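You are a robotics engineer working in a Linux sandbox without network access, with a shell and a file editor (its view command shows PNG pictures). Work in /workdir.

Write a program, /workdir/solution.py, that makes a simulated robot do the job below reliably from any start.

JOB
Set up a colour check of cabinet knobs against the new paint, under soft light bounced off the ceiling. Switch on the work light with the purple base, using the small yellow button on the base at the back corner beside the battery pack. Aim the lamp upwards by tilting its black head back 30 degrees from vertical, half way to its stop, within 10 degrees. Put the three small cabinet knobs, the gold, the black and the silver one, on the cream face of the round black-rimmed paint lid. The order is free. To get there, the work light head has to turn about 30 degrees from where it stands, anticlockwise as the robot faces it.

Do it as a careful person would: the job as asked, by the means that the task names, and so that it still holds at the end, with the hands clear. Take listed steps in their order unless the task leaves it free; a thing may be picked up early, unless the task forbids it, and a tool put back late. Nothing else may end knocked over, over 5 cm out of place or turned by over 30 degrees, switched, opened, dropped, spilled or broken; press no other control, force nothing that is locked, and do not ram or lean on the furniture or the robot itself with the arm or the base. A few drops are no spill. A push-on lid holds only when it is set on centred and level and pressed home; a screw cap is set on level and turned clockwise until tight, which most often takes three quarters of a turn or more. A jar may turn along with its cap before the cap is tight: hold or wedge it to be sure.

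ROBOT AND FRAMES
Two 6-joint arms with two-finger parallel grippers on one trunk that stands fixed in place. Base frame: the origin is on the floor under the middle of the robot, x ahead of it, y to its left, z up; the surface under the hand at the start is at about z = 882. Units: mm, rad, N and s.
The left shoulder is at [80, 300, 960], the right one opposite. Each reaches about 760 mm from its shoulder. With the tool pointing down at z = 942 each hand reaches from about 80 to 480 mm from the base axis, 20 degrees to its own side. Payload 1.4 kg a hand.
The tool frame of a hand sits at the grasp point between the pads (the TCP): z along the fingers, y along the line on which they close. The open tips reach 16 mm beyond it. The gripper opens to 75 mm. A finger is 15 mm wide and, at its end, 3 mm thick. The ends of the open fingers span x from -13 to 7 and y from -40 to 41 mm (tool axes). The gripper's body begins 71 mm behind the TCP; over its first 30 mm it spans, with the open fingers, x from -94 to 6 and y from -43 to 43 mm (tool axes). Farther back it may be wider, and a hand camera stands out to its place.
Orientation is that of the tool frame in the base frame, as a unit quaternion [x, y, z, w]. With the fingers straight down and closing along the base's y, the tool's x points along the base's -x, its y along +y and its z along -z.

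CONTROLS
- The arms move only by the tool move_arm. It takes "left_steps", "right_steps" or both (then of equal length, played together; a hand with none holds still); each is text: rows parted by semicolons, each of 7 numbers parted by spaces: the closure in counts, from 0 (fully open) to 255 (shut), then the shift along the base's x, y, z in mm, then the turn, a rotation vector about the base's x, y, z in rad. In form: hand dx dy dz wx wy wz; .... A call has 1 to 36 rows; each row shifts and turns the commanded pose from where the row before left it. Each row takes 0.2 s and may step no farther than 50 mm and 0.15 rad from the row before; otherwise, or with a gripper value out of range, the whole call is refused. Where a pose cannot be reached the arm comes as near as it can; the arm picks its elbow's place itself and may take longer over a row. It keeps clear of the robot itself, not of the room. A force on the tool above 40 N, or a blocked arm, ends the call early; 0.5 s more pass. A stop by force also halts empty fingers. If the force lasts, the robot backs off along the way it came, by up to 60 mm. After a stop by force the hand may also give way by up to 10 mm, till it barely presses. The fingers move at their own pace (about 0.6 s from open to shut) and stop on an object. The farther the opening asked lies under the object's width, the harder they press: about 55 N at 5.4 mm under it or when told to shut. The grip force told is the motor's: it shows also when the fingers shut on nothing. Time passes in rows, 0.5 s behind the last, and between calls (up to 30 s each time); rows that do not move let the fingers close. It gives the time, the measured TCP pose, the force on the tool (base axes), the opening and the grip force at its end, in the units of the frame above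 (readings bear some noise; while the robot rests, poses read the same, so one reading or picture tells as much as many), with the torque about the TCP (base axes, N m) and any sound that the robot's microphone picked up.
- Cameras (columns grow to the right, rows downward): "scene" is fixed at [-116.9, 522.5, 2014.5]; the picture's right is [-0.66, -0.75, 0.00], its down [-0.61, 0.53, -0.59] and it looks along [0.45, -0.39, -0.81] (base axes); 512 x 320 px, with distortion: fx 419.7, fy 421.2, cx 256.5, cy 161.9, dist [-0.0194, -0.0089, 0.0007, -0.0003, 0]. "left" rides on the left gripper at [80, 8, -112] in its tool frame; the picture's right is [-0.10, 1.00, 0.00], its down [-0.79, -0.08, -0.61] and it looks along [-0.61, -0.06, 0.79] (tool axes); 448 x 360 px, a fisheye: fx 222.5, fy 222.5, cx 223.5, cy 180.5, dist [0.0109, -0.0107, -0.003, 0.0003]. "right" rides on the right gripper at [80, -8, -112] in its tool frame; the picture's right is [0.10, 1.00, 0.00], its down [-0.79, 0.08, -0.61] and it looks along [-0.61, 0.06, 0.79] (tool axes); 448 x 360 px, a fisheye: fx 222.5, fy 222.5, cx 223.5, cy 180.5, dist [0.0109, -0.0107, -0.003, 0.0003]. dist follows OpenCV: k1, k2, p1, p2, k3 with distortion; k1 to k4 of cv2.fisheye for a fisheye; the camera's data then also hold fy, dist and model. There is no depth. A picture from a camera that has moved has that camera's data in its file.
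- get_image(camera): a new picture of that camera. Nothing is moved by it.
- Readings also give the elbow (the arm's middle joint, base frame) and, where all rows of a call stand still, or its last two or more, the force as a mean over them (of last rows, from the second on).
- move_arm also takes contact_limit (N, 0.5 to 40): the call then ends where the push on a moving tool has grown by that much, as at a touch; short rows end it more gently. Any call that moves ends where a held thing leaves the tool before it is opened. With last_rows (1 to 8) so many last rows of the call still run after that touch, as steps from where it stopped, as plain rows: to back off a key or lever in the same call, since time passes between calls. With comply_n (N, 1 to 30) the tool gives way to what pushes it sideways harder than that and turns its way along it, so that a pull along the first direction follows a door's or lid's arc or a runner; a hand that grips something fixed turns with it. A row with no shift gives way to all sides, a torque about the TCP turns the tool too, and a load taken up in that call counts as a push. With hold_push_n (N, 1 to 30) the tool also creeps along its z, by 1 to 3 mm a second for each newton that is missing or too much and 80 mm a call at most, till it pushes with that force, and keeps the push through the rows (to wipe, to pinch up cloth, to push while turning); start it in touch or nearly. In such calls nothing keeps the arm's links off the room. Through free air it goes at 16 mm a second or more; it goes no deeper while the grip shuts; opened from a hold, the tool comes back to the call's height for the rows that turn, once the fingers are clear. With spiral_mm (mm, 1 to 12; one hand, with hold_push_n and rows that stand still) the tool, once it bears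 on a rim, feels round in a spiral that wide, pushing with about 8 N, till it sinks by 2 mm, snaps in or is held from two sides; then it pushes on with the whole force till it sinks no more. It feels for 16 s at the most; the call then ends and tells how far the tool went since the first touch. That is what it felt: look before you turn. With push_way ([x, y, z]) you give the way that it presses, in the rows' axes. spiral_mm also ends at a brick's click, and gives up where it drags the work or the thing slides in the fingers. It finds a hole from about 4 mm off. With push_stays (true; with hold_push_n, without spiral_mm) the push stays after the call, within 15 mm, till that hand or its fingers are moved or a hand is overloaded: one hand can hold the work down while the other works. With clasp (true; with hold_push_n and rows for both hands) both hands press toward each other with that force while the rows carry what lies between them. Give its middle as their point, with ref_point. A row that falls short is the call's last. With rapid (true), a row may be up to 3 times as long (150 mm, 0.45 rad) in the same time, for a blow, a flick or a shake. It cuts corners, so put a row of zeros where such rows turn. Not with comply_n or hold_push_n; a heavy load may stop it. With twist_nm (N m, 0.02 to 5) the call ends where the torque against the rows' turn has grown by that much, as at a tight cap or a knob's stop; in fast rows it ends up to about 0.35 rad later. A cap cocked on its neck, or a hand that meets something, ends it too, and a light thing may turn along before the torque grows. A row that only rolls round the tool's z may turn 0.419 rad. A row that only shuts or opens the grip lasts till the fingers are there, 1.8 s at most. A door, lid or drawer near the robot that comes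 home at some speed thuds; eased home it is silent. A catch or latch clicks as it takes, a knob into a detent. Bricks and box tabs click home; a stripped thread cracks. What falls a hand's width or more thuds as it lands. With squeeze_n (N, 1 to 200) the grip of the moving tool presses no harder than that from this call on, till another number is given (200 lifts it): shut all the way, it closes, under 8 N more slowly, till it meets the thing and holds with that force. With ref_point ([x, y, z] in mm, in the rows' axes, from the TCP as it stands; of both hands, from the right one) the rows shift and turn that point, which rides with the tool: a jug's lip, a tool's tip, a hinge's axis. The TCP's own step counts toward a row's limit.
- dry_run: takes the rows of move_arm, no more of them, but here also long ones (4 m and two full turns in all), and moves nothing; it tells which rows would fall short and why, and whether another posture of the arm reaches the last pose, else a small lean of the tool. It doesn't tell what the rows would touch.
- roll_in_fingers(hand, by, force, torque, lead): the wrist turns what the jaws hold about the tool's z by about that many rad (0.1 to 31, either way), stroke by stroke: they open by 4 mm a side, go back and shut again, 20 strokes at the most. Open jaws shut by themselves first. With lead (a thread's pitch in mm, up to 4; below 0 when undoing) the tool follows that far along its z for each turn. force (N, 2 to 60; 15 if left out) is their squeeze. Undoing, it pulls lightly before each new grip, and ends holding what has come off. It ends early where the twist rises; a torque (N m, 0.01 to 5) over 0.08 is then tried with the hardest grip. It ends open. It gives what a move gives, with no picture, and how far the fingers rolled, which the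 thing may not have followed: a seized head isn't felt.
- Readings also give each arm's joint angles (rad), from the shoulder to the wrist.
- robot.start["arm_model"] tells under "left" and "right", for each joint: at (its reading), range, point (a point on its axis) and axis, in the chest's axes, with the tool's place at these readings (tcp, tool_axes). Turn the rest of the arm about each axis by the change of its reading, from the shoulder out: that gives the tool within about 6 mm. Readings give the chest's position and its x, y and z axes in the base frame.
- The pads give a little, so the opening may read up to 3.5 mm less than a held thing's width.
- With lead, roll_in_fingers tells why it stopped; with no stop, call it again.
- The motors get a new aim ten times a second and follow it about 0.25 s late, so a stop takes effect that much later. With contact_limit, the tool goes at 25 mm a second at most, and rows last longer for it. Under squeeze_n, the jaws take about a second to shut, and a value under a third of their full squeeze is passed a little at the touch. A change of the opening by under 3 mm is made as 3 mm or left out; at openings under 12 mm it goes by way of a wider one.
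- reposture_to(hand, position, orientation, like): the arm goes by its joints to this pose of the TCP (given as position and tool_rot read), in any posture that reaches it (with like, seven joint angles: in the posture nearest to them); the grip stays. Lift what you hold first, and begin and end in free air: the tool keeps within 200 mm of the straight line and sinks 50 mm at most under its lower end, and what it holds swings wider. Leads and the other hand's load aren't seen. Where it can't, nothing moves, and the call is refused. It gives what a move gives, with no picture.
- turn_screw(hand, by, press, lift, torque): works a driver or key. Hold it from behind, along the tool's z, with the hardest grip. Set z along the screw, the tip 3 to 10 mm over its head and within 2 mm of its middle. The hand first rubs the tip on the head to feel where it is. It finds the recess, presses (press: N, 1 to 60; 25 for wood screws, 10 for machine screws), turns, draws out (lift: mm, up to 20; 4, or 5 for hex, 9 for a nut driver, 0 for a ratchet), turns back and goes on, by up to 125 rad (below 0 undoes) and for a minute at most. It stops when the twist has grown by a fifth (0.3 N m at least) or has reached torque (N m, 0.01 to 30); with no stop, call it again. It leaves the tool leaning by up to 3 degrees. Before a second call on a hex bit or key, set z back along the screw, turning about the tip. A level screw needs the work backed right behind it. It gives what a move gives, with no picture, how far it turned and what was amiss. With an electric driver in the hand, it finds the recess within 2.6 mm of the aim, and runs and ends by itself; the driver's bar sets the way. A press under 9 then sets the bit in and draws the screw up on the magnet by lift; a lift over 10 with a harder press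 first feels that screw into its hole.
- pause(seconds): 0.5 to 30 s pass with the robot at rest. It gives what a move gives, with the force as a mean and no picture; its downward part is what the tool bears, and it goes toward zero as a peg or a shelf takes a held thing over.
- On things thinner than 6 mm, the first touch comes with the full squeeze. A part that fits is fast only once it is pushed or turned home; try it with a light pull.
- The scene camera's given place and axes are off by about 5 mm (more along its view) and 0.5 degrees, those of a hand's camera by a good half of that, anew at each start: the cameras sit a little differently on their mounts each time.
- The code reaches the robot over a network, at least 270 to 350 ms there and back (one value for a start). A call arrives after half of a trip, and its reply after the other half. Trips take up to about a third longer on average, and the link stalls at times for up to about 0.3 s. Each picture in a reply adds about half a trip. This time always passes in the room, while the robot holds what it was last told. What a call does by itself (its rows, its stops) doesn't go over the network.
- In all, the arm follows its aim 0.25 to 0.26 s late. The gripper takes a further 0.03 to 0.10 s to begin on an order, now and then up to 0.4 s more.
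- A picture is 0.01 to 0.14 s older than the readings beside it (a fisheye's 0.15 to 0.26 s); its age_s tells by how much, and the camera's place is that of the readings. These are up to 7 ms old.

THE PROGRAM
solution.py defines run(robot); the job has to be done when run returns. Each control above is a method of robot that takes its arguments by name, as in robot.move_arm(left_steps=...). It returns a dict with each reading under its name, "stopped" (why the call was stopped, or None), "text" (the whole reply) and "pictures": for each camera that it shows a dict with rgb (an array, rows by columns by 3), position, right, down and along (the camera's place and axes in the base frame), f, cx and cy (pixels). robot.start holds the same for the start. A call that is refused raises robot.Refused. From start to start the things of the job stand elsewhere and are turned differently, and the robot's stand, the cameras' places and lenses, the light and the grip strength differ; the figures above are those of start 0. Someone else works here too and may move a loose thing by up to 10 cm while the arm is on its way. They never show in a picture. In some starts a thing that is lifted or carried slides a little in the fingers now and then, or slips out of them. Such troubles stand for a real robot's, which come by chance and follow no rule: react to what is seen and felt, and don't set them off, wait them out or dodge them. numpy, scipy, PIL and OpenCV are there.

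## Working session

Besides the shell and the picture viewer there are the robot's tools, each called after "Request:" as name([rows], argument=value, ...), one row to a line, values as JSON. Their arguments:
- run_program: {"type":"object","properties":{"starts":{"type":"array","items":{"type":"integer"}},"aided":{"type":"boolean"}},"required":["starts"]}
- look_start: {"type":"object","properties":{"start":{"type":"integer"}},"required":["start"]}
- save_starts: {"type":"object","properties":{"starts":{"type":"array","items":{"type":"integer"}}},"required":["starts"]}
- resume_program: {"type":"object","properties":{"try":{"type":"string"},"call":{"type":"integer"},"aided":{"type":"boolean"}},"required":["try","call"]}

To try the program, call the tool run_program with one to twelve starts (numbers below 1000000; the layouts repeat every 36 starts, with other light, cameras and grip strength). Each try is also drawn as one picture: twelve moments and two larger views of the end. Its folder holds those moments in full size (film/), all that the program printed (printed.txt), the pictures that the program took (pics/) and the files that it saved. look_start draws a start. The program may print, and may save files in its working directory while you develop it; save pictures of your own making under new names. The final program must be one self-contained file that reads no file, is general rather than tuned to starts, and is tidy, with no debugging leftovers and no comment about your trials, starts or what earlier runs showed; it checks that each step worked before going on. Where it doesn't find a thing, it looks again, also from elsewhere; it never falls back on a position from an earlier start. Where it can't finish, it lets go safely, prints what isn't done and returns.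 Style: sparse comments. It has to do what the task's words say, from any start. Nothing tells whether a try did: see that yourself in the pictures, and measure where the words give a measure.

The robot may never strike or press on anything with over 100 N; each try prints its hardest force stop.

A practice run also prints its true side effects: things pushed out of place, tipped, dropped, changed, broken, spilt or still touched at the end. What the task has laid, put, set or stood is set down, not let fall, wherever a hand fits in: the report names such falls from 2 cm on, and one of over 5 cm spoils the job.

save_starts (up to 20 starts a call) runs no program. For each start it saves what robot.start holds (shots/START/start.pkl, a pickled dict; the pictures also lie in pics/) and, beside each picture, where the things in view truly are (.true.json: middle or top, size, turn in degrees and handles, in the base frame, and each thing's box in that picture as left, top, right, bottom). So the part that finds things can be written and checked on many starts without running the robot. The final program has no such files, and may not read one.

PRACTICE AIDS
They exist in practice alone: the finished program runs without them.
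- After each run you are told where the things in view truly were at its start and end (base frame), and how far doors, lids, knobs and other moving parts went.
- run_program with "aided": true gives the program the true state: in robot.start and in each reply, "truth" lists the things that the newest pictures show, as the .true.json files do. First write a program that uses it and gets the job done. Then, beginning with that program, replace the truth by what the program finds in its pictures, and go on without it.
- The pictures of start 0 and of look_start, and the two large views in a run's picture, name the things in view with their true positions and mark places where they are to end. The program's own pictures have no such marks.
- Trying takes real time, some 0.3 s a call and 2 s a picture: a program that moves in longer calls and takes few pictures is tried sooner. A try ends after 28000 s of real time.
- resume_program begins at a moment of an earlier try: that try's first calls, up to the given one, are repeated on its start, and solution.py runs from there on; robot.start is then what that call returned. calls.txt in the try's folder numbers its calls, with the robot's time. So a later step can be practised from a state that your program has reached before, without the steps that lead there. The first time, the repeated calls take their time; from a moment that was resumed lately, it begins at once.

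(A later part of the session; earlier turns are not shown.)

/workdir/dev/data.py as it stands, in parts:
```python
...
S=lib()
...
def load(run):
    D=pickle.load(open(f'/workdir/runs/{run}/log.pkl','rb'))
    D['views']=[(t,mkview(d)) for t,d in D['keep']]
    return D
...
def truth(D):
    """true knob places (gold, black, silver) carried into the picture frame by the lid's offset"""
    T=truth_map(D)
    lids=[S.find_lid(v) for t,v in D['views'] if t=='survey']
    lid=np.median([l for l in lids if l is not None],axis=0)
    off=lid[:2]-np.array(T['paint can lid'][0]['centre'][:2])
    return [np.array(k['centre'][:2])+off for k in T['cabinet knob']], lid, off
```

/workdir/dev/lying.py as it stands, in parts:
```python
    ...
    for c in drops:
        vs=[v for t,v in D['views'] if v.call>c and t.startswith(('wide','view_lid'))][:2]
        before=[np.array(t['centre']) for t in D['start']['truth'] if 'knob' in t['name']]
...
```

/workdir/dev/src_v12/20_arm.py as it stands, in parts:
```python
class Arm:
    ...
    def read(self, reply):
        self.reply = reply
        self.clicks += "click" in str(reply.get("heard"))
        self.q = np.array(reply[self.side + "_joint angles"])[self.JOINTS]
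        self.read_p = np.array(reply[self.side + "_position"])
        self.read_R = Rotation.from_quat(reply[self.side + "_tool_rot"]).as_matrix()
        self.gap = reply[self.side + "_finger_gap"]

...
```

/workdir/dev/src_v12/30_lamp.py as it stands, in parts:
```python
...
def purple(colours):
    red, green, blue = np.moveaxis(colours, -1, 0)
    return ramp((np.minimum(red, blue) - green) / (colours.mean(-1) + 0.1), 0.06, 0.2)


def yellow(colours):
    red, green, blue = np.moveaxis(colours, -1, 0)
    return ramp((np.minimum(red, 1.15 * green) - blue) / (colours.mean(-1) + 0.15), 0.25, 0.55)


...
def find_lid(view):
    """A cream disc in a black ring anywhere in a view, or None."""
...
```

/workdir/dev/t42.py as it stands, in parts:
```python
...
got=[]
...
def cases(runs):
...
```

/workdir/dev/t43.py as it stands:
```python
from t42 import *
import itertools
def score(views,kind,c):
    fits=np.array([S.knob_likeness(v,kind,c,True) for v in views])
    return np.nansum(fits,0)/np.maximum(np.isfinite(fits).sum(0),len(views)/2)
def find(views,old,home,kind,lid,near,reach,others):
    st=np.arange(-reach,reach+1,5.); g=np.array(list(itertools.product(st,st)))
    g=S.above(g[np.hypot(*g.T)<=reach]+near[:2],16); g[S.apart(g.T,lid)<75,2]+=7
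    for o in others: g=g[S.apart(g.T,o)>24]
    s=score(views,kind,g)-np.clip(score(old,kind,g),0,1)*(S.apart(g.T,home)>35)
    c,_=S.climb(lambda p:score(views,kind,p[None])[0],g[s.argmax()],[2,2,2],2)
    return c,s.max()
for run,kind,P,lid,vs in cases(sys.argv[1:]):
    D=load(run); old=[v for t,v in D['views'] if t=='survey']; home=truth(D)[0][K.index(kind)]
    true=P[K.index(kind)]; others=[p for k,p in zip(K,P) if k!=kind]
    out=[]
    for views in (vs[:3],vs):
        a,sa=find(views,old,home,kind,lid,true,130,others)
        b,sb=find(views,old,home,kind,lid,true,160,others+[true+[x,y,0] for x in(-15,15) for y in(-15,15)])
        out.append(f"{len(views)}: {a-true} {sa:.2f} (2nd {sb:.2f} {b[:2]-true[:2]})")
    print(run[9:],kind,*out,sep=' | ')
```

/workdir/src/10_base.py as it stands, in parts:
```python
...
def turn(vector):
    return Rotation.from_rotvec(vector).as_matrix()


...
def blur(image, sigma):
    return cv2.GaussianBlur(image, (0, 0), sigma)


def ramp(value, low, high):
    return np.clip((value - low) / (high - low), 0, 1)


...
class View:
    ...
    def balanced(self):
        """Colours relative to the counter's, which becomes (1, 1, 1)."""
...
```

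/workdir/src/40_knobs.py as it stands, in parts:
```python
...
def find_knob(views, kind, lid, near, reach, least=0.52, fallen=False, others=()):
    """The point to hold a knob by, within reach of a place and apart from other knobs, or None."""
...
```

```bash
cd /workdir/dev; cat > t44.py <<'E'
import sys
from t42 import *
import cv2, itertools
src=open('t43.py').read(); exec(src[:src.index('for run,kind')])
orig=S.knob_colour
def make(win,both,lo,hi,dark):
    def f(view,kind):
        if kind!='silver': return orig(view,kind)
        key=(win,both,lo,hi,dark)
        if key not in view.tints:
            c=S.blur(view.balanced(),0.7); l=c.mean(-1)
            st=S.blur((c[...,2]-c[...,0])/(l+0.1),0.7)
            if win: st=st-(cv2.medianBlur(np.uint8(np.clip(st*400+128,0,255)),win)-127.5)/400
            t=S.ramp(st,lo,hi)
            if both: t=t+S.ramp(-st,0.04,0.14)*(1-S.yellow(c))
            view.tints[key]=(t*S.ramp(l,dark,dark+0.2)*(1-S.purple(c))).astype(np.float32)
        return view.tints[key]
    return f
V=[(0,0,0,.1,.55),(0,1,0,.1,.4),(71,0,0,.1,.55),(71,0,0.01,.08,.4),(71,1,0.01,.08,.4)]
C=[c for c in cases([f'019_start{i}' for i in (9,13,20,35)]) if c[1]=='silver']
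OLD={c[0]:load(c[0]) for c in C}
L=[load(r) for r in ['017_start58','013_start63','018_start73','018_start67','018_start70','018_start76','013_start56','012_start49']]
for v_ in V:
    S.knob_colour=make(*v_); out=[]
    for run,kind,P,lid,vs in C:
        D=OLD[run]; old=[v for t,v in D['views'] if t=='survey']; home=truth(D)[0][2]
        true=P[2]; others=list(P[:2])
        a,sa=find(vs,old,home,kind,lid,true,130,others)
        b,sb=find(vs,old,home,kind,lid,true,160,others+[true+[x,y,0] for x in(-15,15) for y in(-15,15)])
        out.append(f"{a-true} {sa:.2f}/{sb:.2f}")
    print(v_,*out,sep=' | ')
    o1=[];o2=[];o3=[]
    for D in L:
        v=[v for t,v in D['views'] if t.startswith('view_lid')][-1]; lid=S.find_lid(v)
        got.clear(); S.find_knob([v],'silver',lid,lid,55,0); o1.append(got[0][4]); at=got[0][3]
        got.clear(); S.find_knob([v],'silver',lid,at,10,0,True); o3.append(got[0][4])
        vs=[v for t,v in D['views'] if t=='survey']
        got.clear(); p=S.find_knob(vs,'silver',lid,np.array([511,-136]),340,0); S.find_knob(vs,'silver',lid,np.array([511,-136]),340,0,False,[p+[x,y,0] for x in(-10,10) for y in(-10,10)]); o2.append(f'{got[0][4]}/{got[1][4]}')
    print('    lid',*o1,' blob',*o3,' counter',*o2)
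E
python3 t44.py
```

```text
(0, 0, 0, 0.1, 0.55) | [ 6. 10. -5.] 0.27/0.14 | [8. 3. 3.] 0.45/0.05 | [-4.  4.  0.] 0.29/0.03 | [14.  5.  2.] 0.19/0.14
    lid 0.35 0.31 0.39 0.42 0.47 0.5 0.48 0.37  blob 0.36 0.27 0.42 0.44 0.35 0.41 0.34 0.37  counter 0.74/0.27 0.75/0.22 0.76/0.45 0.74/0.18 0.74/0.36 0.77/0.36 0.82/0.22 0.66/0.27
(0, 1, 0, 0.1, 0.4) | [0. 2. 2.] 0.31/0.21 | [8. 3. 3.] 0.46/0.10 | [-4.  2.  0.] 0.35/0.17 | [11.  0.  4.] 0.26/0.13
    lid 0.34 0.29 0.37 0.37 0.47 0.49 0.44 0.29  blob 0.38 0.32 0.46 0.48 0.4 0.47 0.36 0.4  counter 0.71/0.21 0.73/0.45 0.73/0.36 0.62/0.47 0.62/0.37 0.66/0.36 0.8/0.44 0.65/0.32
(71, 0, 0, 0.1, 0.55) | [ 12.   7. -14.] 0.32/0.13 | [7. 3. 4.] 0.50/0.06 | [-4.  3.  0.] 0.28/0.05 | [14.  5.  2.] 0.27/0.14
    lid 0.46 0.41 0.36 0.41 0.5 0.53 0.53 0.29  blob 0.31 0.26 0.4 0.41 0.34 0.41 0.33 0.37  counter 0.69/0.3 0.72/0.27 0.73/0.51 0.75/0.22 0.72/0.43 0.72/0.42 0.77/0.27 0.64/0.32
(71, 0, 0.01, 0.08, 0.4) | [12.  6. -8.] 0.40/0.17 | [9. 4. 2.] 0.56/0.07 | [-3.  4. -0.] 0.35/0.06 | [14.  4. -2.] 0.35/0.13
    lid 0.57 0.5 0.46 0.52 0.59 0.61 0.61 0.4  blob 0.41 0.28 0.49 0.51 0.39 0.5 0.41 0.46  counter 0.75/0.25 0.75/0.28 0.8/0.58 0.73/0.25 0.78/0.62 0.78/0.59 0.83/0.3 0.72/0.29
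(71, 1, 0.01, 0.08, 0.4) | [0. 4. 2.] 0.42/0.21 | [8. 4. 3.] 0.56/0.09 | [-4.  2. -0.] 0.40/0.17 | [10.  2.  2.] 0.39/0.15
    lid 0.57 0.43 0.45 0.52 0.59 0.61 0.57 0.35  blob 0.49 0.35 0.56 0.57 0.44 0.55 0.43 0.5  counter 0.73/0.25 0.75/0.45 0.78/0.45 0.67/0.47 0.68/0.51 0.68/0.45 0.82/0.44 0.72/0.28
```

```bash
cd /workdir; grep "down \|TROUBLE" runs/019_start9/notes.txt | cut -c1-90 | head -8; cd dev; python3 - <<'E'
import glob,re,numpy as np
rise=[];lag=[];zs=[]
for f in glob.glob('/workdir/runs/01[38]_*/notes.txt'):
    cur=[]
    for l in open(f):
        if ' down ' in l: cur.append([float(x) for x in re.findall(r'-?\d+\.\d*(?:e[-+]\d+)?',l)])
        elif cur:
            c=np.array(cur); cur=[]; rise.append(c[-1,6]-c[:,6].min()); lag.append(c[-1,3]); zs.append(c[-1,2]); 
for n,a in (('rise',rise),('lag',lag),('z',zs)): print(n,np.percentile(a,[0,10,50,90,100]).round(1))
E
cat > t45.py <<'E'
exec(open('t44.py').read().split('V=[')[0])
S.knob_colour=make(71,1,0.01,.08,.4)
T={k:[] for k in K};F={k:[] for k in K}
for run in [f'018_start{i}' for i in range(67,79)]:
    D=load(run); order=[l.split()[2] for l in open(f'/workdir/runs/{run}/notes.txt') if ' pick ' in l]
    vs=[v for t,v in D['views'] if t.startswith('view_lid')]
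    if len(vs)!=3: continue
    for n,v in enumerate(vs):
        lid=S.find_lid(v); b=np.arctan2(lid[1]+300,lid[0]-60); A=S.turn(S.UP*b)[:2,:2]
        P=[lid[:2]+A@s for s in S.SLOTS]
        for m,p in enumerate(P):
            for kind in K:
                if m<=n and kind!=order[m] or m>n and kind in order[:n+1]: continue
                got.clear(); S.find_knob([v],kind,lid,p,15,0,True,[q for i,q in enumerate(P[:n+1]) if i!=m])
                (T if m<=n else F)[kind].append(got[0][4] if got else 0)
for k in K: print(k,'true',np.round(np.sort(T[k])[:6]*100),'false',np.round(np.sort(F[k])[::-1][:6]*100))
E
python3 t45.py
```

```text
38 TROUBLE the knob slipped
74 TROUBLE the right arm was stopped: stopped in row 1 (right hand): the force on the tool
107 TROUBLE the knob slipped
154 TROUBLE the knob slipped
rise [0.  0.  1.2 3.5 7.1]
lag [4.  4.2 5.  6.2 9.4]
z [-1.5 -0.5  1.2  2.3  2.9]
gold true [90. 91. 92. 92. 93. 93.] false [0 0 0 0 0 0]
black true [88. 88. 88. 89. 89. 89.] false [6. 5. 0. 0. 0. 0.]
silver true [44. 49. 49. 51. 52. 53.] false [21.  7.  3.  0.  0.  0.]
```

```bash
cd /workdir; ls; ls dev src; wc -l src/*.py; cat dev/build.sh dev/final.sh dev/resume.sh dev/drop.py dev/rec.py
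```

```text
dev
pics
runs
shots
solution.py
src
start0
view
dev:
D1.pkl
brief.sh
build.sh
cam.py
crop.py
data.py
downs.py
drop.py
exp1.py
final.sh
jl.py
kin.py
lib0.py
lib1.py
lidviews.py
lying.py
mont.py
moves.py
rec.py
reg.py
resume.sh
show.py
src_v12
sum.sh
survey_run.py
t1.py
t10.py
t11.py
t12.py
t13.py
t14.py
t15.py
t16.py
t17.py
t18.py
t19.py
t2.py
t20.py
t21.py
t22.py
t23.py
t24.py
t25.py
t26.py
t27.py
t28.py
t29.py
t3.py
t30.py
t31.py
t4.py
t40.py
t41.py
t42.py
t43.py
t44.py
t45.py
t5.py
t6.py
t7.py
t8.py
t9.py
tab.py
touched.py

src:
10_base.py
20_arm.py
30_lamp.py
40_knobs.py
50_job.py
  231 src/10_base.py
  220 src/20_arm.py
  150 src/30_lamp.py
   85 src/40_knobs.py
  420 src/50_job.py
 1106 total
#!/bin/bash
# usage: build.sh [extra run file]  -> solution.py with the dev wrapper
cd /workdir
python3 - "$@" <<'P'
import glob,sys
parts=[open(f).read().strip('\n') for f in sorted(glob.glob('src/*.py'))]
parts+=[open(f).read().strip('\n') for f in sys.argv[1:]]
open('solution.py','w').write('\n\n\n'.join(parts)+'\n')
P
#!/bin/bash
# solution.py without the development lines
cd /workdir
python3 - <<'P'
import glob,re
parts=[open(f).read().strip('\n') for f in sorted(glob.glob('src/*.py'))]
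text='\n\n\n'.join(parts)+'\n'
text=''.join(l for l in text.splitlines(True) if not re.match(r'\s*(note|keep)\(',l))
assert not re.search(r'\b(note|keep)\(|sys\.',text)
compile(text,'solution.py','exec')
open('solution.py','w').write(text)
P
#!/bin/bash
# resume.sh run : dev build that carries on from a moment of that run
cd /workdir
python3 - "$1" > /tmp/res.py <<'P'
import pickle,sys,base64,zlib,numpy as np
s=pickle.load(open(f'runs/{sys.argv[1]}/log.pkl','rb'))['start']
s={k:v for k,v in s.items() if k!='truth'}
s['pictures']={k:{**v,'rgb':np.zeros_like(v['rgb'])} for k,v in s['pictures'].items()}
print(f"_START = {base64.b64encode(zlib.compress(pickle.dumps(s)))!r}")
print('''
_init = Job.__init__
def _resumed(self, robot):
    import pickle, base64, zlib
    now = robot.start
    robot.start = pickle.loads(zlib.decompress(base64.b64decode(_START)))
    _init(self, robot)
    for arm in (self.left, self.right): arm.read(robot.pause(seconds=0.5))
    if 'truth' in now: robot.start['truth'] = now['truth']
    for arm in (self.left, self.right):
        arm.line = lambda *a, arm=arm: arm.__dict__.pop('line')
Job.__init__ = _resumed
''')
P
dev/build.sh /tmp/res.py "${@:2}" dev/rec.py
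_play, _carry, _fetch = Arm.play, Job.carry, Job.fetch
_D = dict(done=set(), armed=0, rng=np.random.default_rng())
def _fetch2(self, kind):
    _D['kind'] = kind
    _fetch(self, kind)
def _carry2(self, *a):
    if _D['kind'] not in _D['done']:
        _D['done'].add(_D['kind']); _D['armed'] = 2
    _carry(self, *a)
def _play2(self, rows, **o):
    if _D['armed']:
        _D['armed'] -= 1
        if _D['armed'] == 0:
            k = int(_D['rng'].integers(1, max(2, len(rows) - 3)))
            text = "; ".join(f"{255 if i < k else 125} " + " ".join(f"{v:.5f}" for v in row) for i, row in enumerate(rows))
            self.read(self.robot.move_arm(right_steps=text))
            self.read(self.robot.pause(seconds=1))
            note('DROPPED', _D['kind'], k, len(rows), [np.array(t['centre']) for t in self.reply.get('truth', []) if 'knob' in t['name']])
            rows = [np.zeros(6)] * 4
    _play(self, rows, **o)
Arm.play, Job.carry, Job.fetch = _play2, _carry2, _fetch2
Job.aim_head = Job.switch_on = lambda self: None


import pickle as _pk, traceback as _tb, sys
class _Rec:
    def __init__(s, r): s._r = r; s.log = []; s.start = r.start; s.Refused = r.Refused
    def __getattr__(s, n):
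        f = getattr(s._r, n)
        def g(**k):
            out = f(**k); s.log.append((n, k, out)); return out
        return g
_NOTES = []
def note(*a): _NOTES.append(f'{len(_R[0].log)} ' + ' '.join(' '.join(str(np.round(x, 1)).split()) if isinstance(x, np.ndarray) else f'{x:.2f}' if isinstance(x, float) else str(x) for x in a))
_KEEP = []
def keep(tag, v):
    d = dict(v.__dict__); d['rgb'] = v.rgb.astype(np.uint8); d.pop('tints'); d['call'] = len(_R[0].log); _KEEP.append((tag, d))
_R = []
_run = run
def run(robot):
    r = _Rec(robot); _R.append(r)
    try: _run(r)
    except Exception: print(_tb.format_exc()[-900:])
    finally:
        _pk.dump(dict(start=robot.start, log=r.log, keep=_KEEP), open('log.pkl', 'wb'))
        open('notes.txt', 'w').write('\n'.join(_NOTES) + '\n')
```

```bash
cd /workdir; cat src/10_base.py src/20_arm.py
```

```text
"""Colour check: three knobs onto the paint lid, the lamp head tilted back, the work light on.

All places are kept in one frame: the counter as the scene camera sees it. Each hand picture is
located on the counter's speckle pattern, which also tells where that hand truly is.
"""
import itertools

import cv2
import numpy as np
from scipy.ndimage import gaussian_filter1d, map_coordinates
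from scipy.optimize import least_squares
from scipy.spatial.transform import Rotation

# Sizes in mm; heights are above the counter.
COUNTER = 915.0
LID_FACE_RADIUS, LID_RADIUS, LID_RIM_HEIGHT, LID_FACE_HEIGHT = 67.2, 75.0, 6.0, 7.0
KNOB_RADIUS, KNOB_FOOT, KNOB_WAIST, FALLEN_WAIST = 15.5, 10.0, 22.5, 18.0
# The lamp's own axes: x the way it shines, y to its left, z up.
LAMP_BUTTON = np.array([-70.0, 46.0, 35.0])
LAMP_PIVOT = np.array([55.0, 0.0, 115.0])
HEAD_GOAL = 30.0
FINGER_TIP = np.array([5.5, 1.5, 16.0])
OPEN, SQUEEZE = 75.0, 35.0

UP = np.array([0.0, 0.0, 1.0])
CELL = 1.5
XS, YS = np.arange(280, 820, CELL), np.arange(-620, 560, CELL)


class Trouble(Exception):
    """A step could not be carried out."""


def turn(vector):
    return Rotation.from_rotvec(vector).as_matrix()


def turn_between(a, b):
    return Rotation.from_matrix(b @ a.T).as_rotvec()


def pointing(bearing, tilt):
    """Tool axes with level jaws and the fingers tilted from straight down toward a bearing."""
    return Rotation.from_euler("ZY", [bearing, 180 - tilt], degrees=True).as_matrix()


def heading(bearing):
    return np.array([np.cos(np.radians(bearing)), np.sin(np.radians(bearing)), 0.0])


def above(xy, height):
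    xy = np.asarray(xy, float)[..., :2]
    return np.concatenate([xy, np.full(xy.shape[:-1] + (1,), COUNTER + height)], -1)


def apart(a, b):
    return np.hypot(a[0] - b[0], a[1] - b[1])


def blur(image, sigma):
    return cv2.GaussianBlur(image, (0, 0), sigma)


def ramp(value, low, high):
    return np.clip((value - low) / (high - low), 0, 1)


def sample(image, uv):
    return map_coordinates(image, [uv[..., 1], uv[..., 0]], order=1, mode="nearest")


def climb(score, x, steps, halvings=4):
    """Pattern search for the greatest score."""
    x, steps = np.array(x, float), np.array(steps, float)
    best = score(x)
    for _ in range(halvings + 1):
        for _ in range(25):
            before = best
            for step in np.vstack([np.diag(steps), -np.diag(steps)]):
                value = score(x + step)
                if value > best:
                    best, x = value, x + step
            if best == before:
                break
        steps /= 2
    return x, best


class View:
    """A picture with its camera."""

    def __init__(self, picture):
        self.rgb = np.asarray(picture["rgb"], np.float32)
        self.p = np.array(picture["position"], float)
        axes = np.array([picture["right"], picture["down"], picture["along"]]).T
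        self.R = Rotation.from_matrix(axes).as_matrix()
        self.f = np.array([picture["f"], picture.get("fy", picture["f"])])
        self.centre = np.array([picture["cx"], picture["cy"]])
        self.dist = np.array(picture.get("dist", np.zeros(5)), float)
        self.fisheye = picture.get("model") == "fisheye"
        self.tints = {}
        self.free = np.zeros(self.rgb.shape[:2], np.uint8)
        self.free[2:-2, 2:-2] = 1
        if self.fisheye:
            rows, cols = np.indices(self.free.shape)
            self.free[np.hypot(cols - self.centre[0], rows - self.centre[1]) > self.f[0]] = 0

    def pixels(self, v):
        k = self.dist
        if self.fisheye:
            r = np.hypot(v[..., 0], v[..., 1]) + 1e-9
            a = np.arctan2(r, v[..., 2])
            b = np.minimum(a * a, 2.0)
            gain = a * (1 + b * (k[0] + b * (k[1] + b * (k[2] + b * k[3])))) / r
            return v[..., :2] * gain[..., None] * self.f + self.centre
        x, y = np.moveaxis(v[..., :2] / np.maximum(v[..., 2:], 1e-6), -1, 0)
        b = np.minimum(x * x + y * y, 2.0)
        gain = 1 + b * (k[0] + b * (k[1] + b * k[4]))
        xy = np.stack([x * gain + 2 * k[2] * x * y + k[3] * (b + 2 * x * x),
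                       y * gain + 2 * k[3] * x * y + k[2] * (b + 2 * y * y)], -1)
        return xy * self.f + self.centre

    def project(self, points):
        return self.pixels((np.asarray(points, float) - self.p) @ self.R)

    def sees(self, points):
        return sample(self.free, self.project(points)) > 0

    def plan(self, height, xs=XS, ys=YS, image=None):
        """The picture redrawn from above on a level plane, and where that is valid."""
        points = above(np.stack(np.meshgrid(xs, ys, indexing="ij"), -1), height)
        uv = self.project(points).astype(np.float32)
        rays = points - self.p
        valid = cv2.remap(self.free, uv, None, cv2.INTER_NEAREST) > 0
        valid &= -rays[..., 2] > 0.3 * np.linalg.norm(rays, axis=-1)
        return cv2.remap(self.rgb if image is None else image, uv, None, cv2.INTER_CUBIC).clip(0, 255), valid

    def balanced(self):
        """Colours relative to the counter's, which becomes (1, 1, 1)."""
        image, valid = self.plan(0, XS[::4], YS[::4])
        if valid.sum() < 50:
            return self.rgb / np.median(self.rgb[self.free > 0], axis=0)
        cells = image[valid] + 1
        level = cells.mean(-1, keepdims=True)
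        plain = (np.ptp(cells, axis=-1) < 0.3 * level[:, 0]) & (level[:, 0] > 70) & (level[:, 0] < 215)
        if plain.sum() < 30:
            plain[:] = True
        tint = np.median((cells / level)[plain], axis=0)
        return (self.rgb / (tint * np.median(level[plain]))).astype(np.float32)


def speckle(view):
    """The counter's pattern as a view shows it, freed from lighting."""
    image, valid = view.plan(0)
    weight = valid.astype(np.float32)
    grey = np.log(image.mean(-1) + 20) * weight

    def smooth(a, sigma):
        return blur(a, sigma) / (blur(weight, sigma) + 1e-4)

    band = (smooth(grey, 1.3) - smooth(grey, 5)) * weight
    return (band / np.sqrt(smooth(band * band, 8) + 0.03 ** 2)).clip(-2, 2), valid


def match_patches(view, pattern, reach, half=13):
    """Pairs of counter points: as the view places them, and where the pattern has them."""
    seen, valid = speckle(view)
    whole = cv2.blur(valid.astype(np.float32), (2 * half + 1,) * 2) > 0.9
    s = int(reach / CELL)
    padded = np.pad(pattern, s)
    pairs = []
    for i, j in itertools.product(range(half, len(XS) - half, half), range(half, len(YS) - half, half)):
        if not whole[i, j]:
            continue
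        fit = cv2.matchTemplate(padded[i - half:i + half + 2 * s + 1, j - half:j + half + 2 * s + 1],
                                seen[i - half:i + half + 1, j - half:j + half + 1], cv2.TM_CCOEFF_NORMED)
        a, b = np.unravel_index(fit.argmax(), fit.shape)
        if 0 < a < 2 * s and 0 < b < 2 * s and fit[a, b] > 0.45:
            fine = [(u - w) / (2 * (u + w - 2 * v) - 1e-9) for u, v, w in (fit[a - 1:a + 2, b], fit[a, b - 1:b + 2])]
            shift = (np.array([a, b]) - s + fine) * CELL
            pairs.append([XS[i], YS[j], XS[i] + shift[0], YS[j] + shift[1], fit[a, b]])
    pairs = np.array(pairs).reshape(-1, 5)
    return pairs[:, :2], pairs[:, 2:4], pairs[:, 4]


def locate(view, pattern, spread, reach):
    """Moves a view's camera till it agrees with the pattern.

    Gives the shift and turn and their covariance, or None with the camera left as it was.
    """
    p0, R0 = view.p, view.R
    prior = np.linalg.inv(spread)
    nudges = np.diag([0.01] * 3 + [1e-4] * 3)
    rng = np.random.default_rng(0)
    x = np.zeros(6)
    for reach, slack in ((reach, 6.0), (15, 3.0), (6, 1.5)):
        here, there, quality = match_patches(view, pattern, reach)
        if len(here) < 10:
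            break
        rays = (above(here, 0) - view.p) @ view.R

        def miss(x):
            p, d = p0 + x[:3], rays @ (turn(x[3:]) @ R0).T
            return p[:2] + d[:, :2] * (COUNTER - p[2]) / np.minimum(d[:, 2:], -1e-3) - there

        def slopes(x):
            return np.stack([(miss(x + n) - miss(x)) / n.sum() for n in nudges], -1)

        J = slopes(x)
        guesses = [x]
        for _ in range(120):
            few = rng.choice(len(here), 3, replace=False, p=quality ** 4 / (quality ** 4).sum())
            A, guess = J[few].reshape(-1, 6), x
            for _ in range(2):
                guess = guess - np.linalg.solve(A.T @ A + prior, A.T @ miss(guess)[few].ravel() + prior @ guess)
            guesses.append(guess)
        x = max(guesses, key=lambda g: np.exp(-(miss(g) ** 2).sum(1) / (2 * slack ** 2)).sum())
        for _ in range(6):
            error, J = miss(x), slopes(x)
            weight = 1 / (1 + (error ** 2).sum(1) / (slack / 2) ** 2) ** 2
            H = np.einsum("n,nai,naj->ij", weight, J, J) + prior
            x = x - np.linalg.solve(H, np.einsum("n,nai,na->i", weight, J, error) + prior @ x)
        view.p, view.R = p0 + x[:3], turn(x[3:]) @ R0
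    else:
        agree = np.linalg.norm(miss(x), axis=1) < slack
        if agree.sum() >= max(14, 0.4 * len(agree)):
            return x, np.linalg.inv(H)
    view.p, view.R = p0, R0
    return None


class Arm:
    """One arm: its kinematics, what has been learnt of its errors, and moves in the counter's frame."""

    JOINTS = [0, 1, 3, 4, 5, 6]
    STRAIGHT_ELBOW = 0.24

    def __init__(self, robot, side):
        self.robot, self.side = robot, side
        start = robot.start
        model = start["arm_model"][side]
        chest, axes = np.array(start["chest position"]), np.array(start["chest axes"])
        self.zero = np.array(model["at"])[self.JOINTS]
        self.low, self.high = np.array(model["range"])[self.JOINTS].T
        self.low[2] = max(self.low[2], self.STRAIGHT_ELBOW)
        self.points = np.array(model["point"])[self.JOINTS] @ axes + chest
        self.axes = np.array(model["axis"])[self.JOINTS] @ axes
        self.tcp = np.array(model["tcp"]) @ axes + chest
        self.tool = Rotation.from_matrix((np.array(model["tool_axes"]) @ axes).T).as_matrix()
        self.base = self.points[0]
        self.forget()
        self.asked_gap, self.clicks = OPEN, 0
        self.read(start)
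        camera = View(start["pictures"][side])
        self.eye = self.read_R.T @ (camera.p - self.read_p)
        self.eye_axes = self.read_R.T @ camera.R
        self.eye_shift = np.zeros(3)

    def forget(self):
        # Six joint offsets and a shift, with their covariance.
        self.error = np.zeros(9)
        self.spread = np.diag([0.025] * 3 + [0.07] * 3 + [15.0] * 3) ** 2

    def read(self, reply):
        self.reply = reply
        self.clicks += "click" in str(reply.get("heard"))
        self.q = np.array(reply[self.side + "_joint angles"])[self.JOINTS]
        self.read_p = np.array(reply[self.side + "_position"])
        self.read_R = Rotation.from_quat(reply[self.side + "_tool_rot"]).as_matrix()
        self.gap = reply[self.side + "_finger_gap"]

    def forward(self, q):
        R, shift = np.eye(3), np.zeros(3)
        points, axes = [], []
        for r, point, axis in zip(turn(self.axes * (q - self.zero)[:, None]), self.points, self.axes):
            points.append(R @ point + shift)
            axes.append(R @ axis)
            R, shift = R @ r, shift + R @ (point - r @ point)
        p, axes = R @ self.tcp + shift, np.array(axes)
        return p, R @ self.tool, np.vstack([np.cross(axes, p - points).T, axes.T])

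    def pose(self, q=None):
        p, R, _ = self.forward((self.q if q is None else q) + self.error[:6])
        return p + self.error[6:], R

    def solve(self, p, R):
        """The joint readings at which the tool truly has this pose, and their room to the limits."""
        q = self.zero.copy()
        weight = np.array([1, 1, 1, 200, 200, 200.0])
        for _ in range(40):
            at, axes, J = self.forward(q)
            miss = np.r_[p - self.error[6:] - at, turn_between(axes, R)] * weight
            if np.linalg.norm(miss) < 0.1:
                q = q - self.error[:6]
                return q, min((q - self.low).min(), (self.high - q).min())
            J = J * weight[:, None]
            step = np.linalg.solve(J.T @ J + 25 * np.eye(6), J.T @ miss)
            q = q + step * min(1, 0.4 / np.abs(step).max())
            q[2] = max(q[2], self.STRAIGHT_ELBOW + 0.02)
        return None, -1.0

    def can(self, p, R, room=0.06):
        q, margin = self.solve(p, R)
        return margin > room and q[2] > self.STRAIGHT_ELBOW + 0.3

    def bearing(self, p):
        return np.degrees(np.arctan2(p[1] - self.base[1], p[0] - self.base[0]))

    def radius(self, p):
        return apart(p, self.base)

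    def outward(self, p, least=0, bearing=None):
        """The most upright tool axes that reach a place, by default pointing away from the shoulder."""
        for tilt in range(least, 90):
            R = pointing(self.bearing(p) if bearing is None else bearing, tilt)
            if self.can(p, R):
                return R
        raise Trouble(f"the {self.side} arm cannot reach {np.round(p)}")

    def play(self, rows, **options):
        closure = round(255 * (1 - self.asked_gap / OPEN))
        text = "; ".join(f"{closure} " + " ".join(f"{v:.5f}" for v in row) for row in rows)
        try:
            self.read(self.robot.move_arm(**{self.side + "_steps": text}, **options))
        except self.robot.Refused as refusal:
            raise Trouble(f"a move of the {self.side} arm was refused: {refusal}")
        if self.reply["stopped"]:
            raise Trouble(f"the {self.side} arm was stopped: {self.reply['stopped']}")

    def follow(self, joint_path):
        """Moves on from the present readings, easing into the end."""
        path = np.array([self.q, *joint_path])
        path = np.insert(path, -1, [path[-1] + u * (path[-2] - path[-1]) for u in (0.45, 0.15)], axis=0)
        poses = [self.forward(q)[:2] for q in path]
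        rows = [np.r_[b[0] - a[0], turn_between(a[1], b[1])] for a, b in zip(poses, poses[1:])] + [np.zeros(6)]
        for first in range(0, len(rows), 36):
            self.play(rows[first:first + 36])

    def joints(self, p, R):
        q, margin = self.solve(p, R)
        if margin < 0:
            raise Trouble(f"the {self.side} arm cannot reach {np.round(p)}")
        return q

    def swing(self, p, R):
        """Through free air, joint by joint."""
        q = self.joints(p, R)
        count = 1 + int(np.abs(q - self.q) @ [14, 12, 9, 8, 8, 8])
        self.follow(np.linspace(self.q, q, count + 1)[1:])

    def line(self, p, R=None, step=15):
        p0, R0 = self.pose()
        R = R0 if R is None else R
        twist = turn_between(R0, R)
        bend = np.abs(self.joints(p, R) - self.q).max()
        count = 1 + int(max(np.linalg.norm(p - p0) / step, np.linalg.norm(twist) / 0.07, bend / 0.06))
        self.follow([self.joints(p0 + (p - p0) * u, turn(twist * u) @ R0) for u in np.arange(1, count + 1) / count])

    def approach(self, p, R, way, distances):
        """Comes in by stages along one line, so that joint friction stays the same and is made up for."""
        for distance in distances:
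            self.line(p - distance * way, R, step=8)

    def nudge(self, shift):
        self.play([np.r_[shift / 2, 0, 0, 0]] * 2 + [np.zeros(6)])

    def grip(self, gap):
        self.asked_gap = gap
        self.play([np.zeros(6)] * 3, squeeze_n=SQUEEZE)

    def post(self, bearing, radius=400, height=175):
        p = above(self.base + radius * heading(bearing), height)
        return p, self.outward(p)

    def travel(self, p, R):
        """Swings round only near the shoulder and high up; goes in and out along radial lines."""
        here = self.pose()[0]
        if abs(self.bearing(here) - self.bearing(p)) > 4:
            for end in (here, p):
                if self.radius(end) > 450 or end[2] < COUNTER + 100:
                    self.swing(*self.post(self.bearing(end), min(self.radius(end), 400)))
        self.swing(p, R)

    def picture(self):
        """A hand picture taken at rest, with the camera placed as well as is known."""
        for _ in range(6):
            before = self.read_p
            self.read(self.robot.pause(seconds=0.5))
            if np.linalg.norm(self.read_p - before) > 0.4:
                continue
            view = View(self.robot.get_image(camera=self.side)["pictures"][self.side])
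            if np.linalg.norm(view.p - self.read_p - self.read_R @ self.eye) < 2.0:
                break
        else:
            view = View(self.robot.get_image(camera=self.side)["pictures"][self.side])
        view.q, view.gap = self.q, self.gap
        self.place(view)
        for (u, v), out in zip(self.tips(view, self.eye_shift), (-1, 1)):
            outline = [(u - 5 * out, v - 6), (u - 12 * out, v + 25), (u - 12 * out, 400), (u + 115 * out, 400),
                       (u + 115 * out, v + 90), (u + 6 * out, v - 6)]
            cv2.fillPoly(view.free, [np.int32(outline)], 0)
        view.free[int(view.centre[1] + 0.3 * view.f[1]):] = 0
        return view

    def place(self, view):
        p, R = self.pose(view.q)
        view.p, view.R = p + R @ (self.eye + self.eye_shift), R @ self.eye_axes

    def tips(self, view, eye_shift):
        tips = (FINGER_TIP + [0, view.gap / 2, 0]) * [[1, -1, 1], [1, 1, 1]]
        return view.pixels((tips - self.eye - eye_shift) @ self.eye_axes)

    def learn(self, view, pattern):
        """Locates a view on the counter and learns the arm's errors from it; tells whether that worked."""
        self.place(view)
        p, _, J = self.forward(view.q + self.error[:6])
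        lever = view.p - self.error[6:] - p
        G = np.hstack([np.vstack([J[:3] + np.cross(J[3:].T, lever).T, J[3:]]), np.eye(6, 3)])
        spread = self.spread + np.diag([0.001] * 6 + [2.0] * 3) ** 2
        expected = G @ spread @ G.T + np.diag([0.2] * 3 + [0.002] * 3) ** 2
        found = locate(view, pattern, expected, 70 if np.trace(expected[3:, 3:]) > 0.03 ** 2 else 25)
        if found is None:
            return False
        gain = spread @ G.T @ np.linalg.inv(expected)
        self.error = self.error + gain @ found[0]
        self.spread = spread - gain @ (expected - found[1]) @ gain.T
        return True

    def find_fingers(self, views):
        """Finds how the camera sits on its mount from the open fingers, dark in all these views."""
        grey = np.log(blur(np.max([v.rgb.mean(-1) for v in views], axis=0), 0.6) + 20)
        along = np.linspace(0, 1, 24)[:, None]
        # A finger's edges in pixels from its tip (outward, down), each with its normal and weight.
        edges = [((-2.5, 4), (-3.9, 30), (-1, 0), 1), ((2.8, 2.5), (25.8, 30.5), (0.8, -0.6), 1),
                 ((-1, 0), (1, 0), (0, -1), 0.3)]

        def contrast(shift):
            total = 0.0
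            for tip, out in zip(self.tips(views[0], shift), (-1, 1)):
                for a, b, normal, weight in edges:
                    line = tip + (np.array(a) * (1 - along) + np.array(b) * along) * (out, 1)
                    off = 1.2 * np.array(normal) * (out, 1)
                    total += weight * np.clip(sample(grey, line + off) - sample(grey, line - off), -0.2, 0.9).mean()
            return total - 0.002 * shift @ shift

        grid = np.array(list(itertools.product(range(-8, 9, 2), range(-8, 9, 2), range(-12, 13, 3))), float)
        best, _ = climb(lambda x: contrast(self.eye_axes @ x),
                        max(grid, key=lambda x: contrast(self.eye_axes @ x)), [1, 1, 1.5], 3)
        self.eye_shift = self.eye_axes @ best
```

```bash
cd /workdir; cat src/30_lamp.py src/40_knobs.py
```

```text
def rounded_box(low, high, radius):
    """Points on the edges of a box with rounded corners."""
    low, high = np.array(low, float) + radius, np.array(high, float) - radius
    cores = np.array(list(itertools.product(*zip(low, (low + high) / 2, high))))
    ways = np.array([w for w in itertools.product((-1, 0, 1), repeat=3) if any(w)], float)
    outward = np.sign(np.round(cores - (low + high) / 2, 6))
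    return np.array([core + radius * way / np.linalg.norm(way) for core, out in zip(cores, outward) for way in ways
                     if np.all(way * (way - out) == 0) and np.abs(out).sum() > 1])


def purple(colours):
    red, green, blue = np.moveaxis(colours, -1, 0)
    return ramp((np.minimum(red, blue) - green) / (colours.mean(-1) + 0.1), 0.06, 0.2)


def yellow(colours):
    red, green, blue = np.moveaxis(colours, -1, 0)
    return ramp((np.minimum(red, 1.15 * green) - blue) / (colours.mean(-1) + 0.15), 0.25, 0.55)


class Lamp:
    """Where the work light stands and how far its head is tilted, fitted to pictures by its shape."""

    BASE = rounded_box((-90, -60, 2), (90, 60, 29), 10)
    BATTERY = rounded_box((-85, -30, 30), (14, 30, 72), 10)
    YOKE = [rounded_box((40, y - 3, 30), (70, y + 3, 131), 1) for y in (-55, 55)]
    HEAD = rounded_box((-13, -51, -45), (13, 51, 45), 10)

    def __init__(self, x, y, bearing, tilt=0.0):
        self.state = np.array([x, y, bearing, tilt], float)

    @property
    def axes(self):
        return turn(UP * np.radians(self.state[2]))

    @property
    def head_axes(self):
        return self.axes @ turn([0, -np.radians(self.state[3]), 0])

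    def point(self, local):
        return above(self.state[:2], 0) + np.asarray(local, float) @ self.axes.T

    def head_point(self, local):
        return self.point(LAMP_PIVOT) + np.asarray(local, float) @ self.head_axes.T

    def draw(self, view):
        """Labels a view's pixels: 1 base, 2 battery, 3 yoke, 4 head."""
        parts = [(self.point(self.BATTERY), 2), (self.head_point(self.HEAD), 4)]
        parts += [(self.point(arm), 3) for arm in self.YOKE]
        parts.sort(key=lambda part: -np.linalg.norm(part[0].mean(0) - view.p))
        labels = np.zeros(view.free.shape, np.uint8)
        for points, label in [(self.point(self.BASE), 1)] + parts:
            uv = np.clip(view.project(points), -2000, 2000)
            # Filling takes in every pixel that an edge touches, so draw the outline a little smaller.
            uv -= 0.5 * np.sign(uv - uv.mean(0))
            cv2.fillConvexPoly(labels, cv2.convexHull(np.int32(uv * 16)), label, cv2.LINE_8, 4)
        return labels

    @staticmethod
    def evidence(view):
        """For each label, how well each pixel suits it."""
        colours = blur(view.balanced(), 0.7)
        base = purple(colours)
        dark = (1 - ramp(colours.max(-1), 0.5, 0.75)) * (1 - base)
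        grey = ramp(colours.min(-1), 0.5, 0.7) * (1 - base)
        suits = np.stack([0 * base, 1.4 * base - 0.4, dark - 0.5 - base, 0.4 * grey - 0.3 - base, dark - 0.5 - base])
        return suits * view.free

    def agreement(self, views, evidence):
        return sum(np.take_along_axis(e, self.draw(v)[None], 0).sum() for v, e in zip(views, evidence))

    def fit(self, views, search=False):
        """Refines the pose, or with search finds it anew; tells whether the purple base bears it out."""
        evidence = [self.evidence(v) for v in views]

        def score(state):
            return Lamp(*state).agreement(views, evidence)

        starts = [self.state]
        if search:
            starts = [[*self.state[:2], bearing, self.state[3]] for bearing in range(-180, 180, 30)]
            starts = [climb(score, s, [16, 16, 12, 0], 1)[0] for s in starts]
        tilts = [[*max(starts, key=score)[:3], tilt] for tilt in range(0, 61, 5)]
        self.state, _ = climb(score, max(tilts, key=score), [4, 4, 3, 4])
        covered = sum((e[1][(self.draw(v) == 1)] > 0.3).sum() for v, e in zip(views, evidence))
        drawn = sum(((self.draw(v) == 1) & (v.free > 0)).sum() for v in views)
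        return drawn > 150 and covered > 0.45 * drawn

    @classmethod
    def find(cls, views):
        plans = [view.plan(20, image=purple(view.balanced())) for view in views]
        mass = blur(sum(image * valid for image, valid in plans) / np.float32(len(views)), 30)
        i, j = np.unravel_index(mass.argmax(), mass.shape)
        lamp = cls(XS[i], YS[j], 0.0)
        return lamp if mass[i, j] > 0.05 and lamp.fit(views, search=True) else None

    def find_button(self, view):
        """The middle of the yellow button's top, near where the lamp's shape puts it, or None."""
        tint = yellow(blur(view.balanced(), 0.5))
        ring = np.array([heading(a) for a in range(0, 360, 20)])

        def score(p):
            # The disc half way up the button's side stands for its whole outline.
            inside, outside = (sample(tint, view.project(p - 2 * UP + np.vstack([r * ring for r in radii]))).mean()
                               for radii in ((2.5, 5, 7), (9, 11, 13)))
            return inside - outside

        near = [self.point(LAMP_BUTTON + [x, y, 0]) for x in range(-15, 16, 3) for y in range(-15, 16, 3)]
        p, sure = climb(score, max(near, key=score), [1.5, 1.5, 0], 2)
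        return p if sure > 0.35 else None


def fit_lid(view, centre, reach=12):
    """Centre and radius of the lid's face from its edge against the black rim, or None."""
    grey = view.balanced().mean(-1)
    ways = np.array([heading(a)[:2] for a in range(0, 360, 4)])
    circle = np.r_[centre[:2], LID_FACE_RADIUS]
    for width in (reach, 6):
        radii = LID_FACE_RADIUS + np.arange(-width - 4, width + 4, 0.25)
        points = above(circle[:2] + radii[:, None] * ways[:, None], LID_RIM_HEIGHT)
        level = sample(grey, view.project(points))
        fall = -gaussian_filter1d(level, 5, axis=1, order=1)[:, 16:-16]
        at, rows = fall.argmax(1) + 16, np.arange(len(ways))
        inside, outside = level[rows, at - 16], level[rows, at + 14]
        seen = view.sees(points[rows, at])
        good = seen & (inside > 0.85) & (outside < 0.65 * inside)
        if good.sum() < 20:
            return None
        edge = points[rows, at, :2][good]

        def miss(c):
            return np.r_[np.linalg.norm(edge - c[:2], axis=1) - c[2], c[2] - LID_FACE_RADIUS]

        circle = least_squares(miss, circle, loss="cauchy").x
    on_edge = (np.abs(miss(circle)) < 1.5).sum()
    return circle if on_edge >= max(25, 0.45 * seen.sum()) and abs(circle[2] - LID_FACE_RADIUS) < 4 else None


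def find_lid(view):
    """A cream disc in a black ring anywhere in a view, or None."""
    image, valid = view.plan(LID_RIM_HEIGHT, image=view.balanced().mean(-1))
    radius = CELL * np.hypot(*(np.indices((109, 109)) - 54))
    face = (radius > 45) & (radius < LID_FACE_RADIUS - 3)
    rim = (radius > LID_FACE_RADIUS + 1) & (radius < LID_RADIUS - 1)
    light, dark = (ramp(image, 0.7, 1.1) - 0.5) * valid, (0.5 - ramp(image, 0.5, 0.9)) * valid
    score = np.minimum(cv2.filter2D(light, -1, face / face.sum()), cv2.filter2D(dark, -1, rim / rim.sum()))
    i, j = np.unravel_index(score.argmax(), score.shape)
    return fit_lid(view, [XS[i], YS[j]]) if score[i, j] > 0.1 else None


# Radius and height over the head's middle of the rings that outline what has the knob's colour.
KNOB_RINGS = {"gold": np.array([(11.0, 5.5), (KNOB_RADIUS, 0.0), (11.0, -5.5)]),
              "black": np.array([(11.0, 5.5), (KNOB_RADIUS, 0.0), (11.0, -5.5)]),
              "silver": np.array([(13.0, 5.0)])}
# In tool axes: where a knob's head is held, and the lowest corners of the fingers and the camera.
GRASP = np.array([-2.0, 0.0, 4.0])
KNOB_GAP = 43.0
# The hand's greatest tilts in degrees: for a good view of the counter, and for its camera to clear it.
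LOOKING, FLATTEST = 40, 56
HAND_PARTS = np.array([(x, side * (KNOB_GAP / 2 + thick), z) for side in (-1, 1) for x, thick, z in
                       ((6, 2, 16), (-13, 2, 16), (6, 4, 0), (6, 6, -10), (6, 10, -20))]
                      + [(x, y, z) for y in (-20, -8, 4) for x, z in ((88, -106), (100, -122))])
# Places on the lid, outward and leftward from its middle as the right shoulder sees it.
SLOTS = np.array([(7.0, 32.0), (7.0, -16.0), (-33.0, 8.0)])


def knob_colour(view, kind):
    """How far each pixel has the colour of this knob."""
    if kind not in view.tints:
        colours = blur(view.balanced(), 0.7)
        if kind == "gold":
            tint = yellow(colours)
        elif kind == "black":
            tint = 1 - ramp(colours.max(-1), 0.5, 0.8)
        else:
            level = colours.mean(-1)
            steel = blur((colours[..., 2] - colours[..., 0]) / (level + 0.1), 0.7)
            tint = ramp(steel, 0.0, 0.1) * ramp(level, 0.55, 0.75) * (1 - purple(colours))
        view.tints[kind] = tint
    return view.tints[kind]


def standing_outline(kind, ways):
    """Offsets from the head's middle: three rings inside the outline of a standing knob and three outside."""
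    rings = KNOB_RINGS[kind]
    level = np.linalg.norm(ways[..., :2], axis=-1, keepdims=True) + 1e-9
    radius, height = np.moveaxis(rings[(level * rings[:, 0] + ways[..., 2:] * rings[:, 1]).argmax(-1)], -1, 0)
    outline = radius[..., None] * ways * [1, 1, 0] / level + height[..., None] * UP
    return [0.4 * outline] + [outline + gap * ways for gap in (-4, -1.5, 1.5, 4, 20)]


def knob_likeness(view, kind, centres, fallen):
    """How well a knob with its middle at these points fits a view; NaN where that is hidden."""
    ray = centres - view.p
    across = np.cross(ray, UP)
    across /= np.linalg.norm(across, axis=-1, keepdims=True) + 1e-9
    upward = np.cross(across, ray / np.linalg.norm(ray, axis=-1, keepdims=True))
    angles = np.radians(np.arange(-90, 270, 22.5))[:, None]
    ways = np.cos(angles) * across[:, None] + np.sin(angles) * upward[:, None]
    offsets = [radius * ways for radius in (4, 8, 12, 21, 25, 32)] if fallen else standing_outline(kind, ways)
    uv = view.project(centres[:, None] + np.array(offsets))
    seen = sample(view.free, uv) > 0
    tint = sample(knob_colour(view, kind), uv) * seen
    inside = tint[:3].sum((0, 2)) / (seen[:3].sum((0, 2)) + 1e-9)
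    beside = tint[3:5, :, 2:-1].sum((0, 2)) / (seen[3:5, :, 2:-1].sum((0, 2)) + 1e-9)
    around = (tint[5] + np.roll(tint[5], 1, -1)).max(-1) / 2
    return np.where(seen[:5].mean((0, 2)) > 0.85, inside - beside - (0.1 if fallen else 0.3) * around, np.nan)


def find_knob(views, kind, lid, near, reach, least=0.52, fallen=False, others=()):
    """The point to hold a knob by, within reach of a place and apart from other knobs, or None."""
    def score(centres):
        fits = np.array([knob_likeness(view, kind, centres, fallen) for view in views])
        return np.nansum(fits, 0) / np.maximum(np.isfinite(fits).sum(0), len(views) / 2)

    steps = np.arange(-reach, reach + 1, 5.0)
    grid = np.array(list(itertools.product(steps, steps)))
    grid = above(grid[np.hypot(*grid.T) <= reach] + near[:2], FALLEN_WAIST if fallen else KNOB_WAIST)
    grid[apart(grid.T, lid) < LID_RADIUS, 2] += LID_FACE_HEIGHT
    for other in others:
        grid = grid[apart(grid.T, other) > 24]
    grid = grid[sum(sample(knob_colour(v, kind), v.project(grid)) * v.sees(grid) for v in views) > 0.3]
    if not len(grid):
        return None
    centre, sure = climb(lambda p: score(p[None])[0], grid[score(grid).argmax()], [2, 2, 0], 2)
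    note('  find', kind, len(views), centre, round(sure, 2), 'fallen' * fallen)
    return centre if sure > least else None


def clearance(centre, R, others):
    """The room between other knobs and a hand that has a knob at this place."""
    parts = centre + (HAND_PARTS - GRASP) @ R.T
    low = parts[parts[:, 2] < centre[2] + 14]
    gaps = [min(apart(low.T, other).min(), apart(centre, other) - KNOB_RADIUS) - KNOB_RADIUS for other in others]
    return min(gaps, default=np.inf)
```

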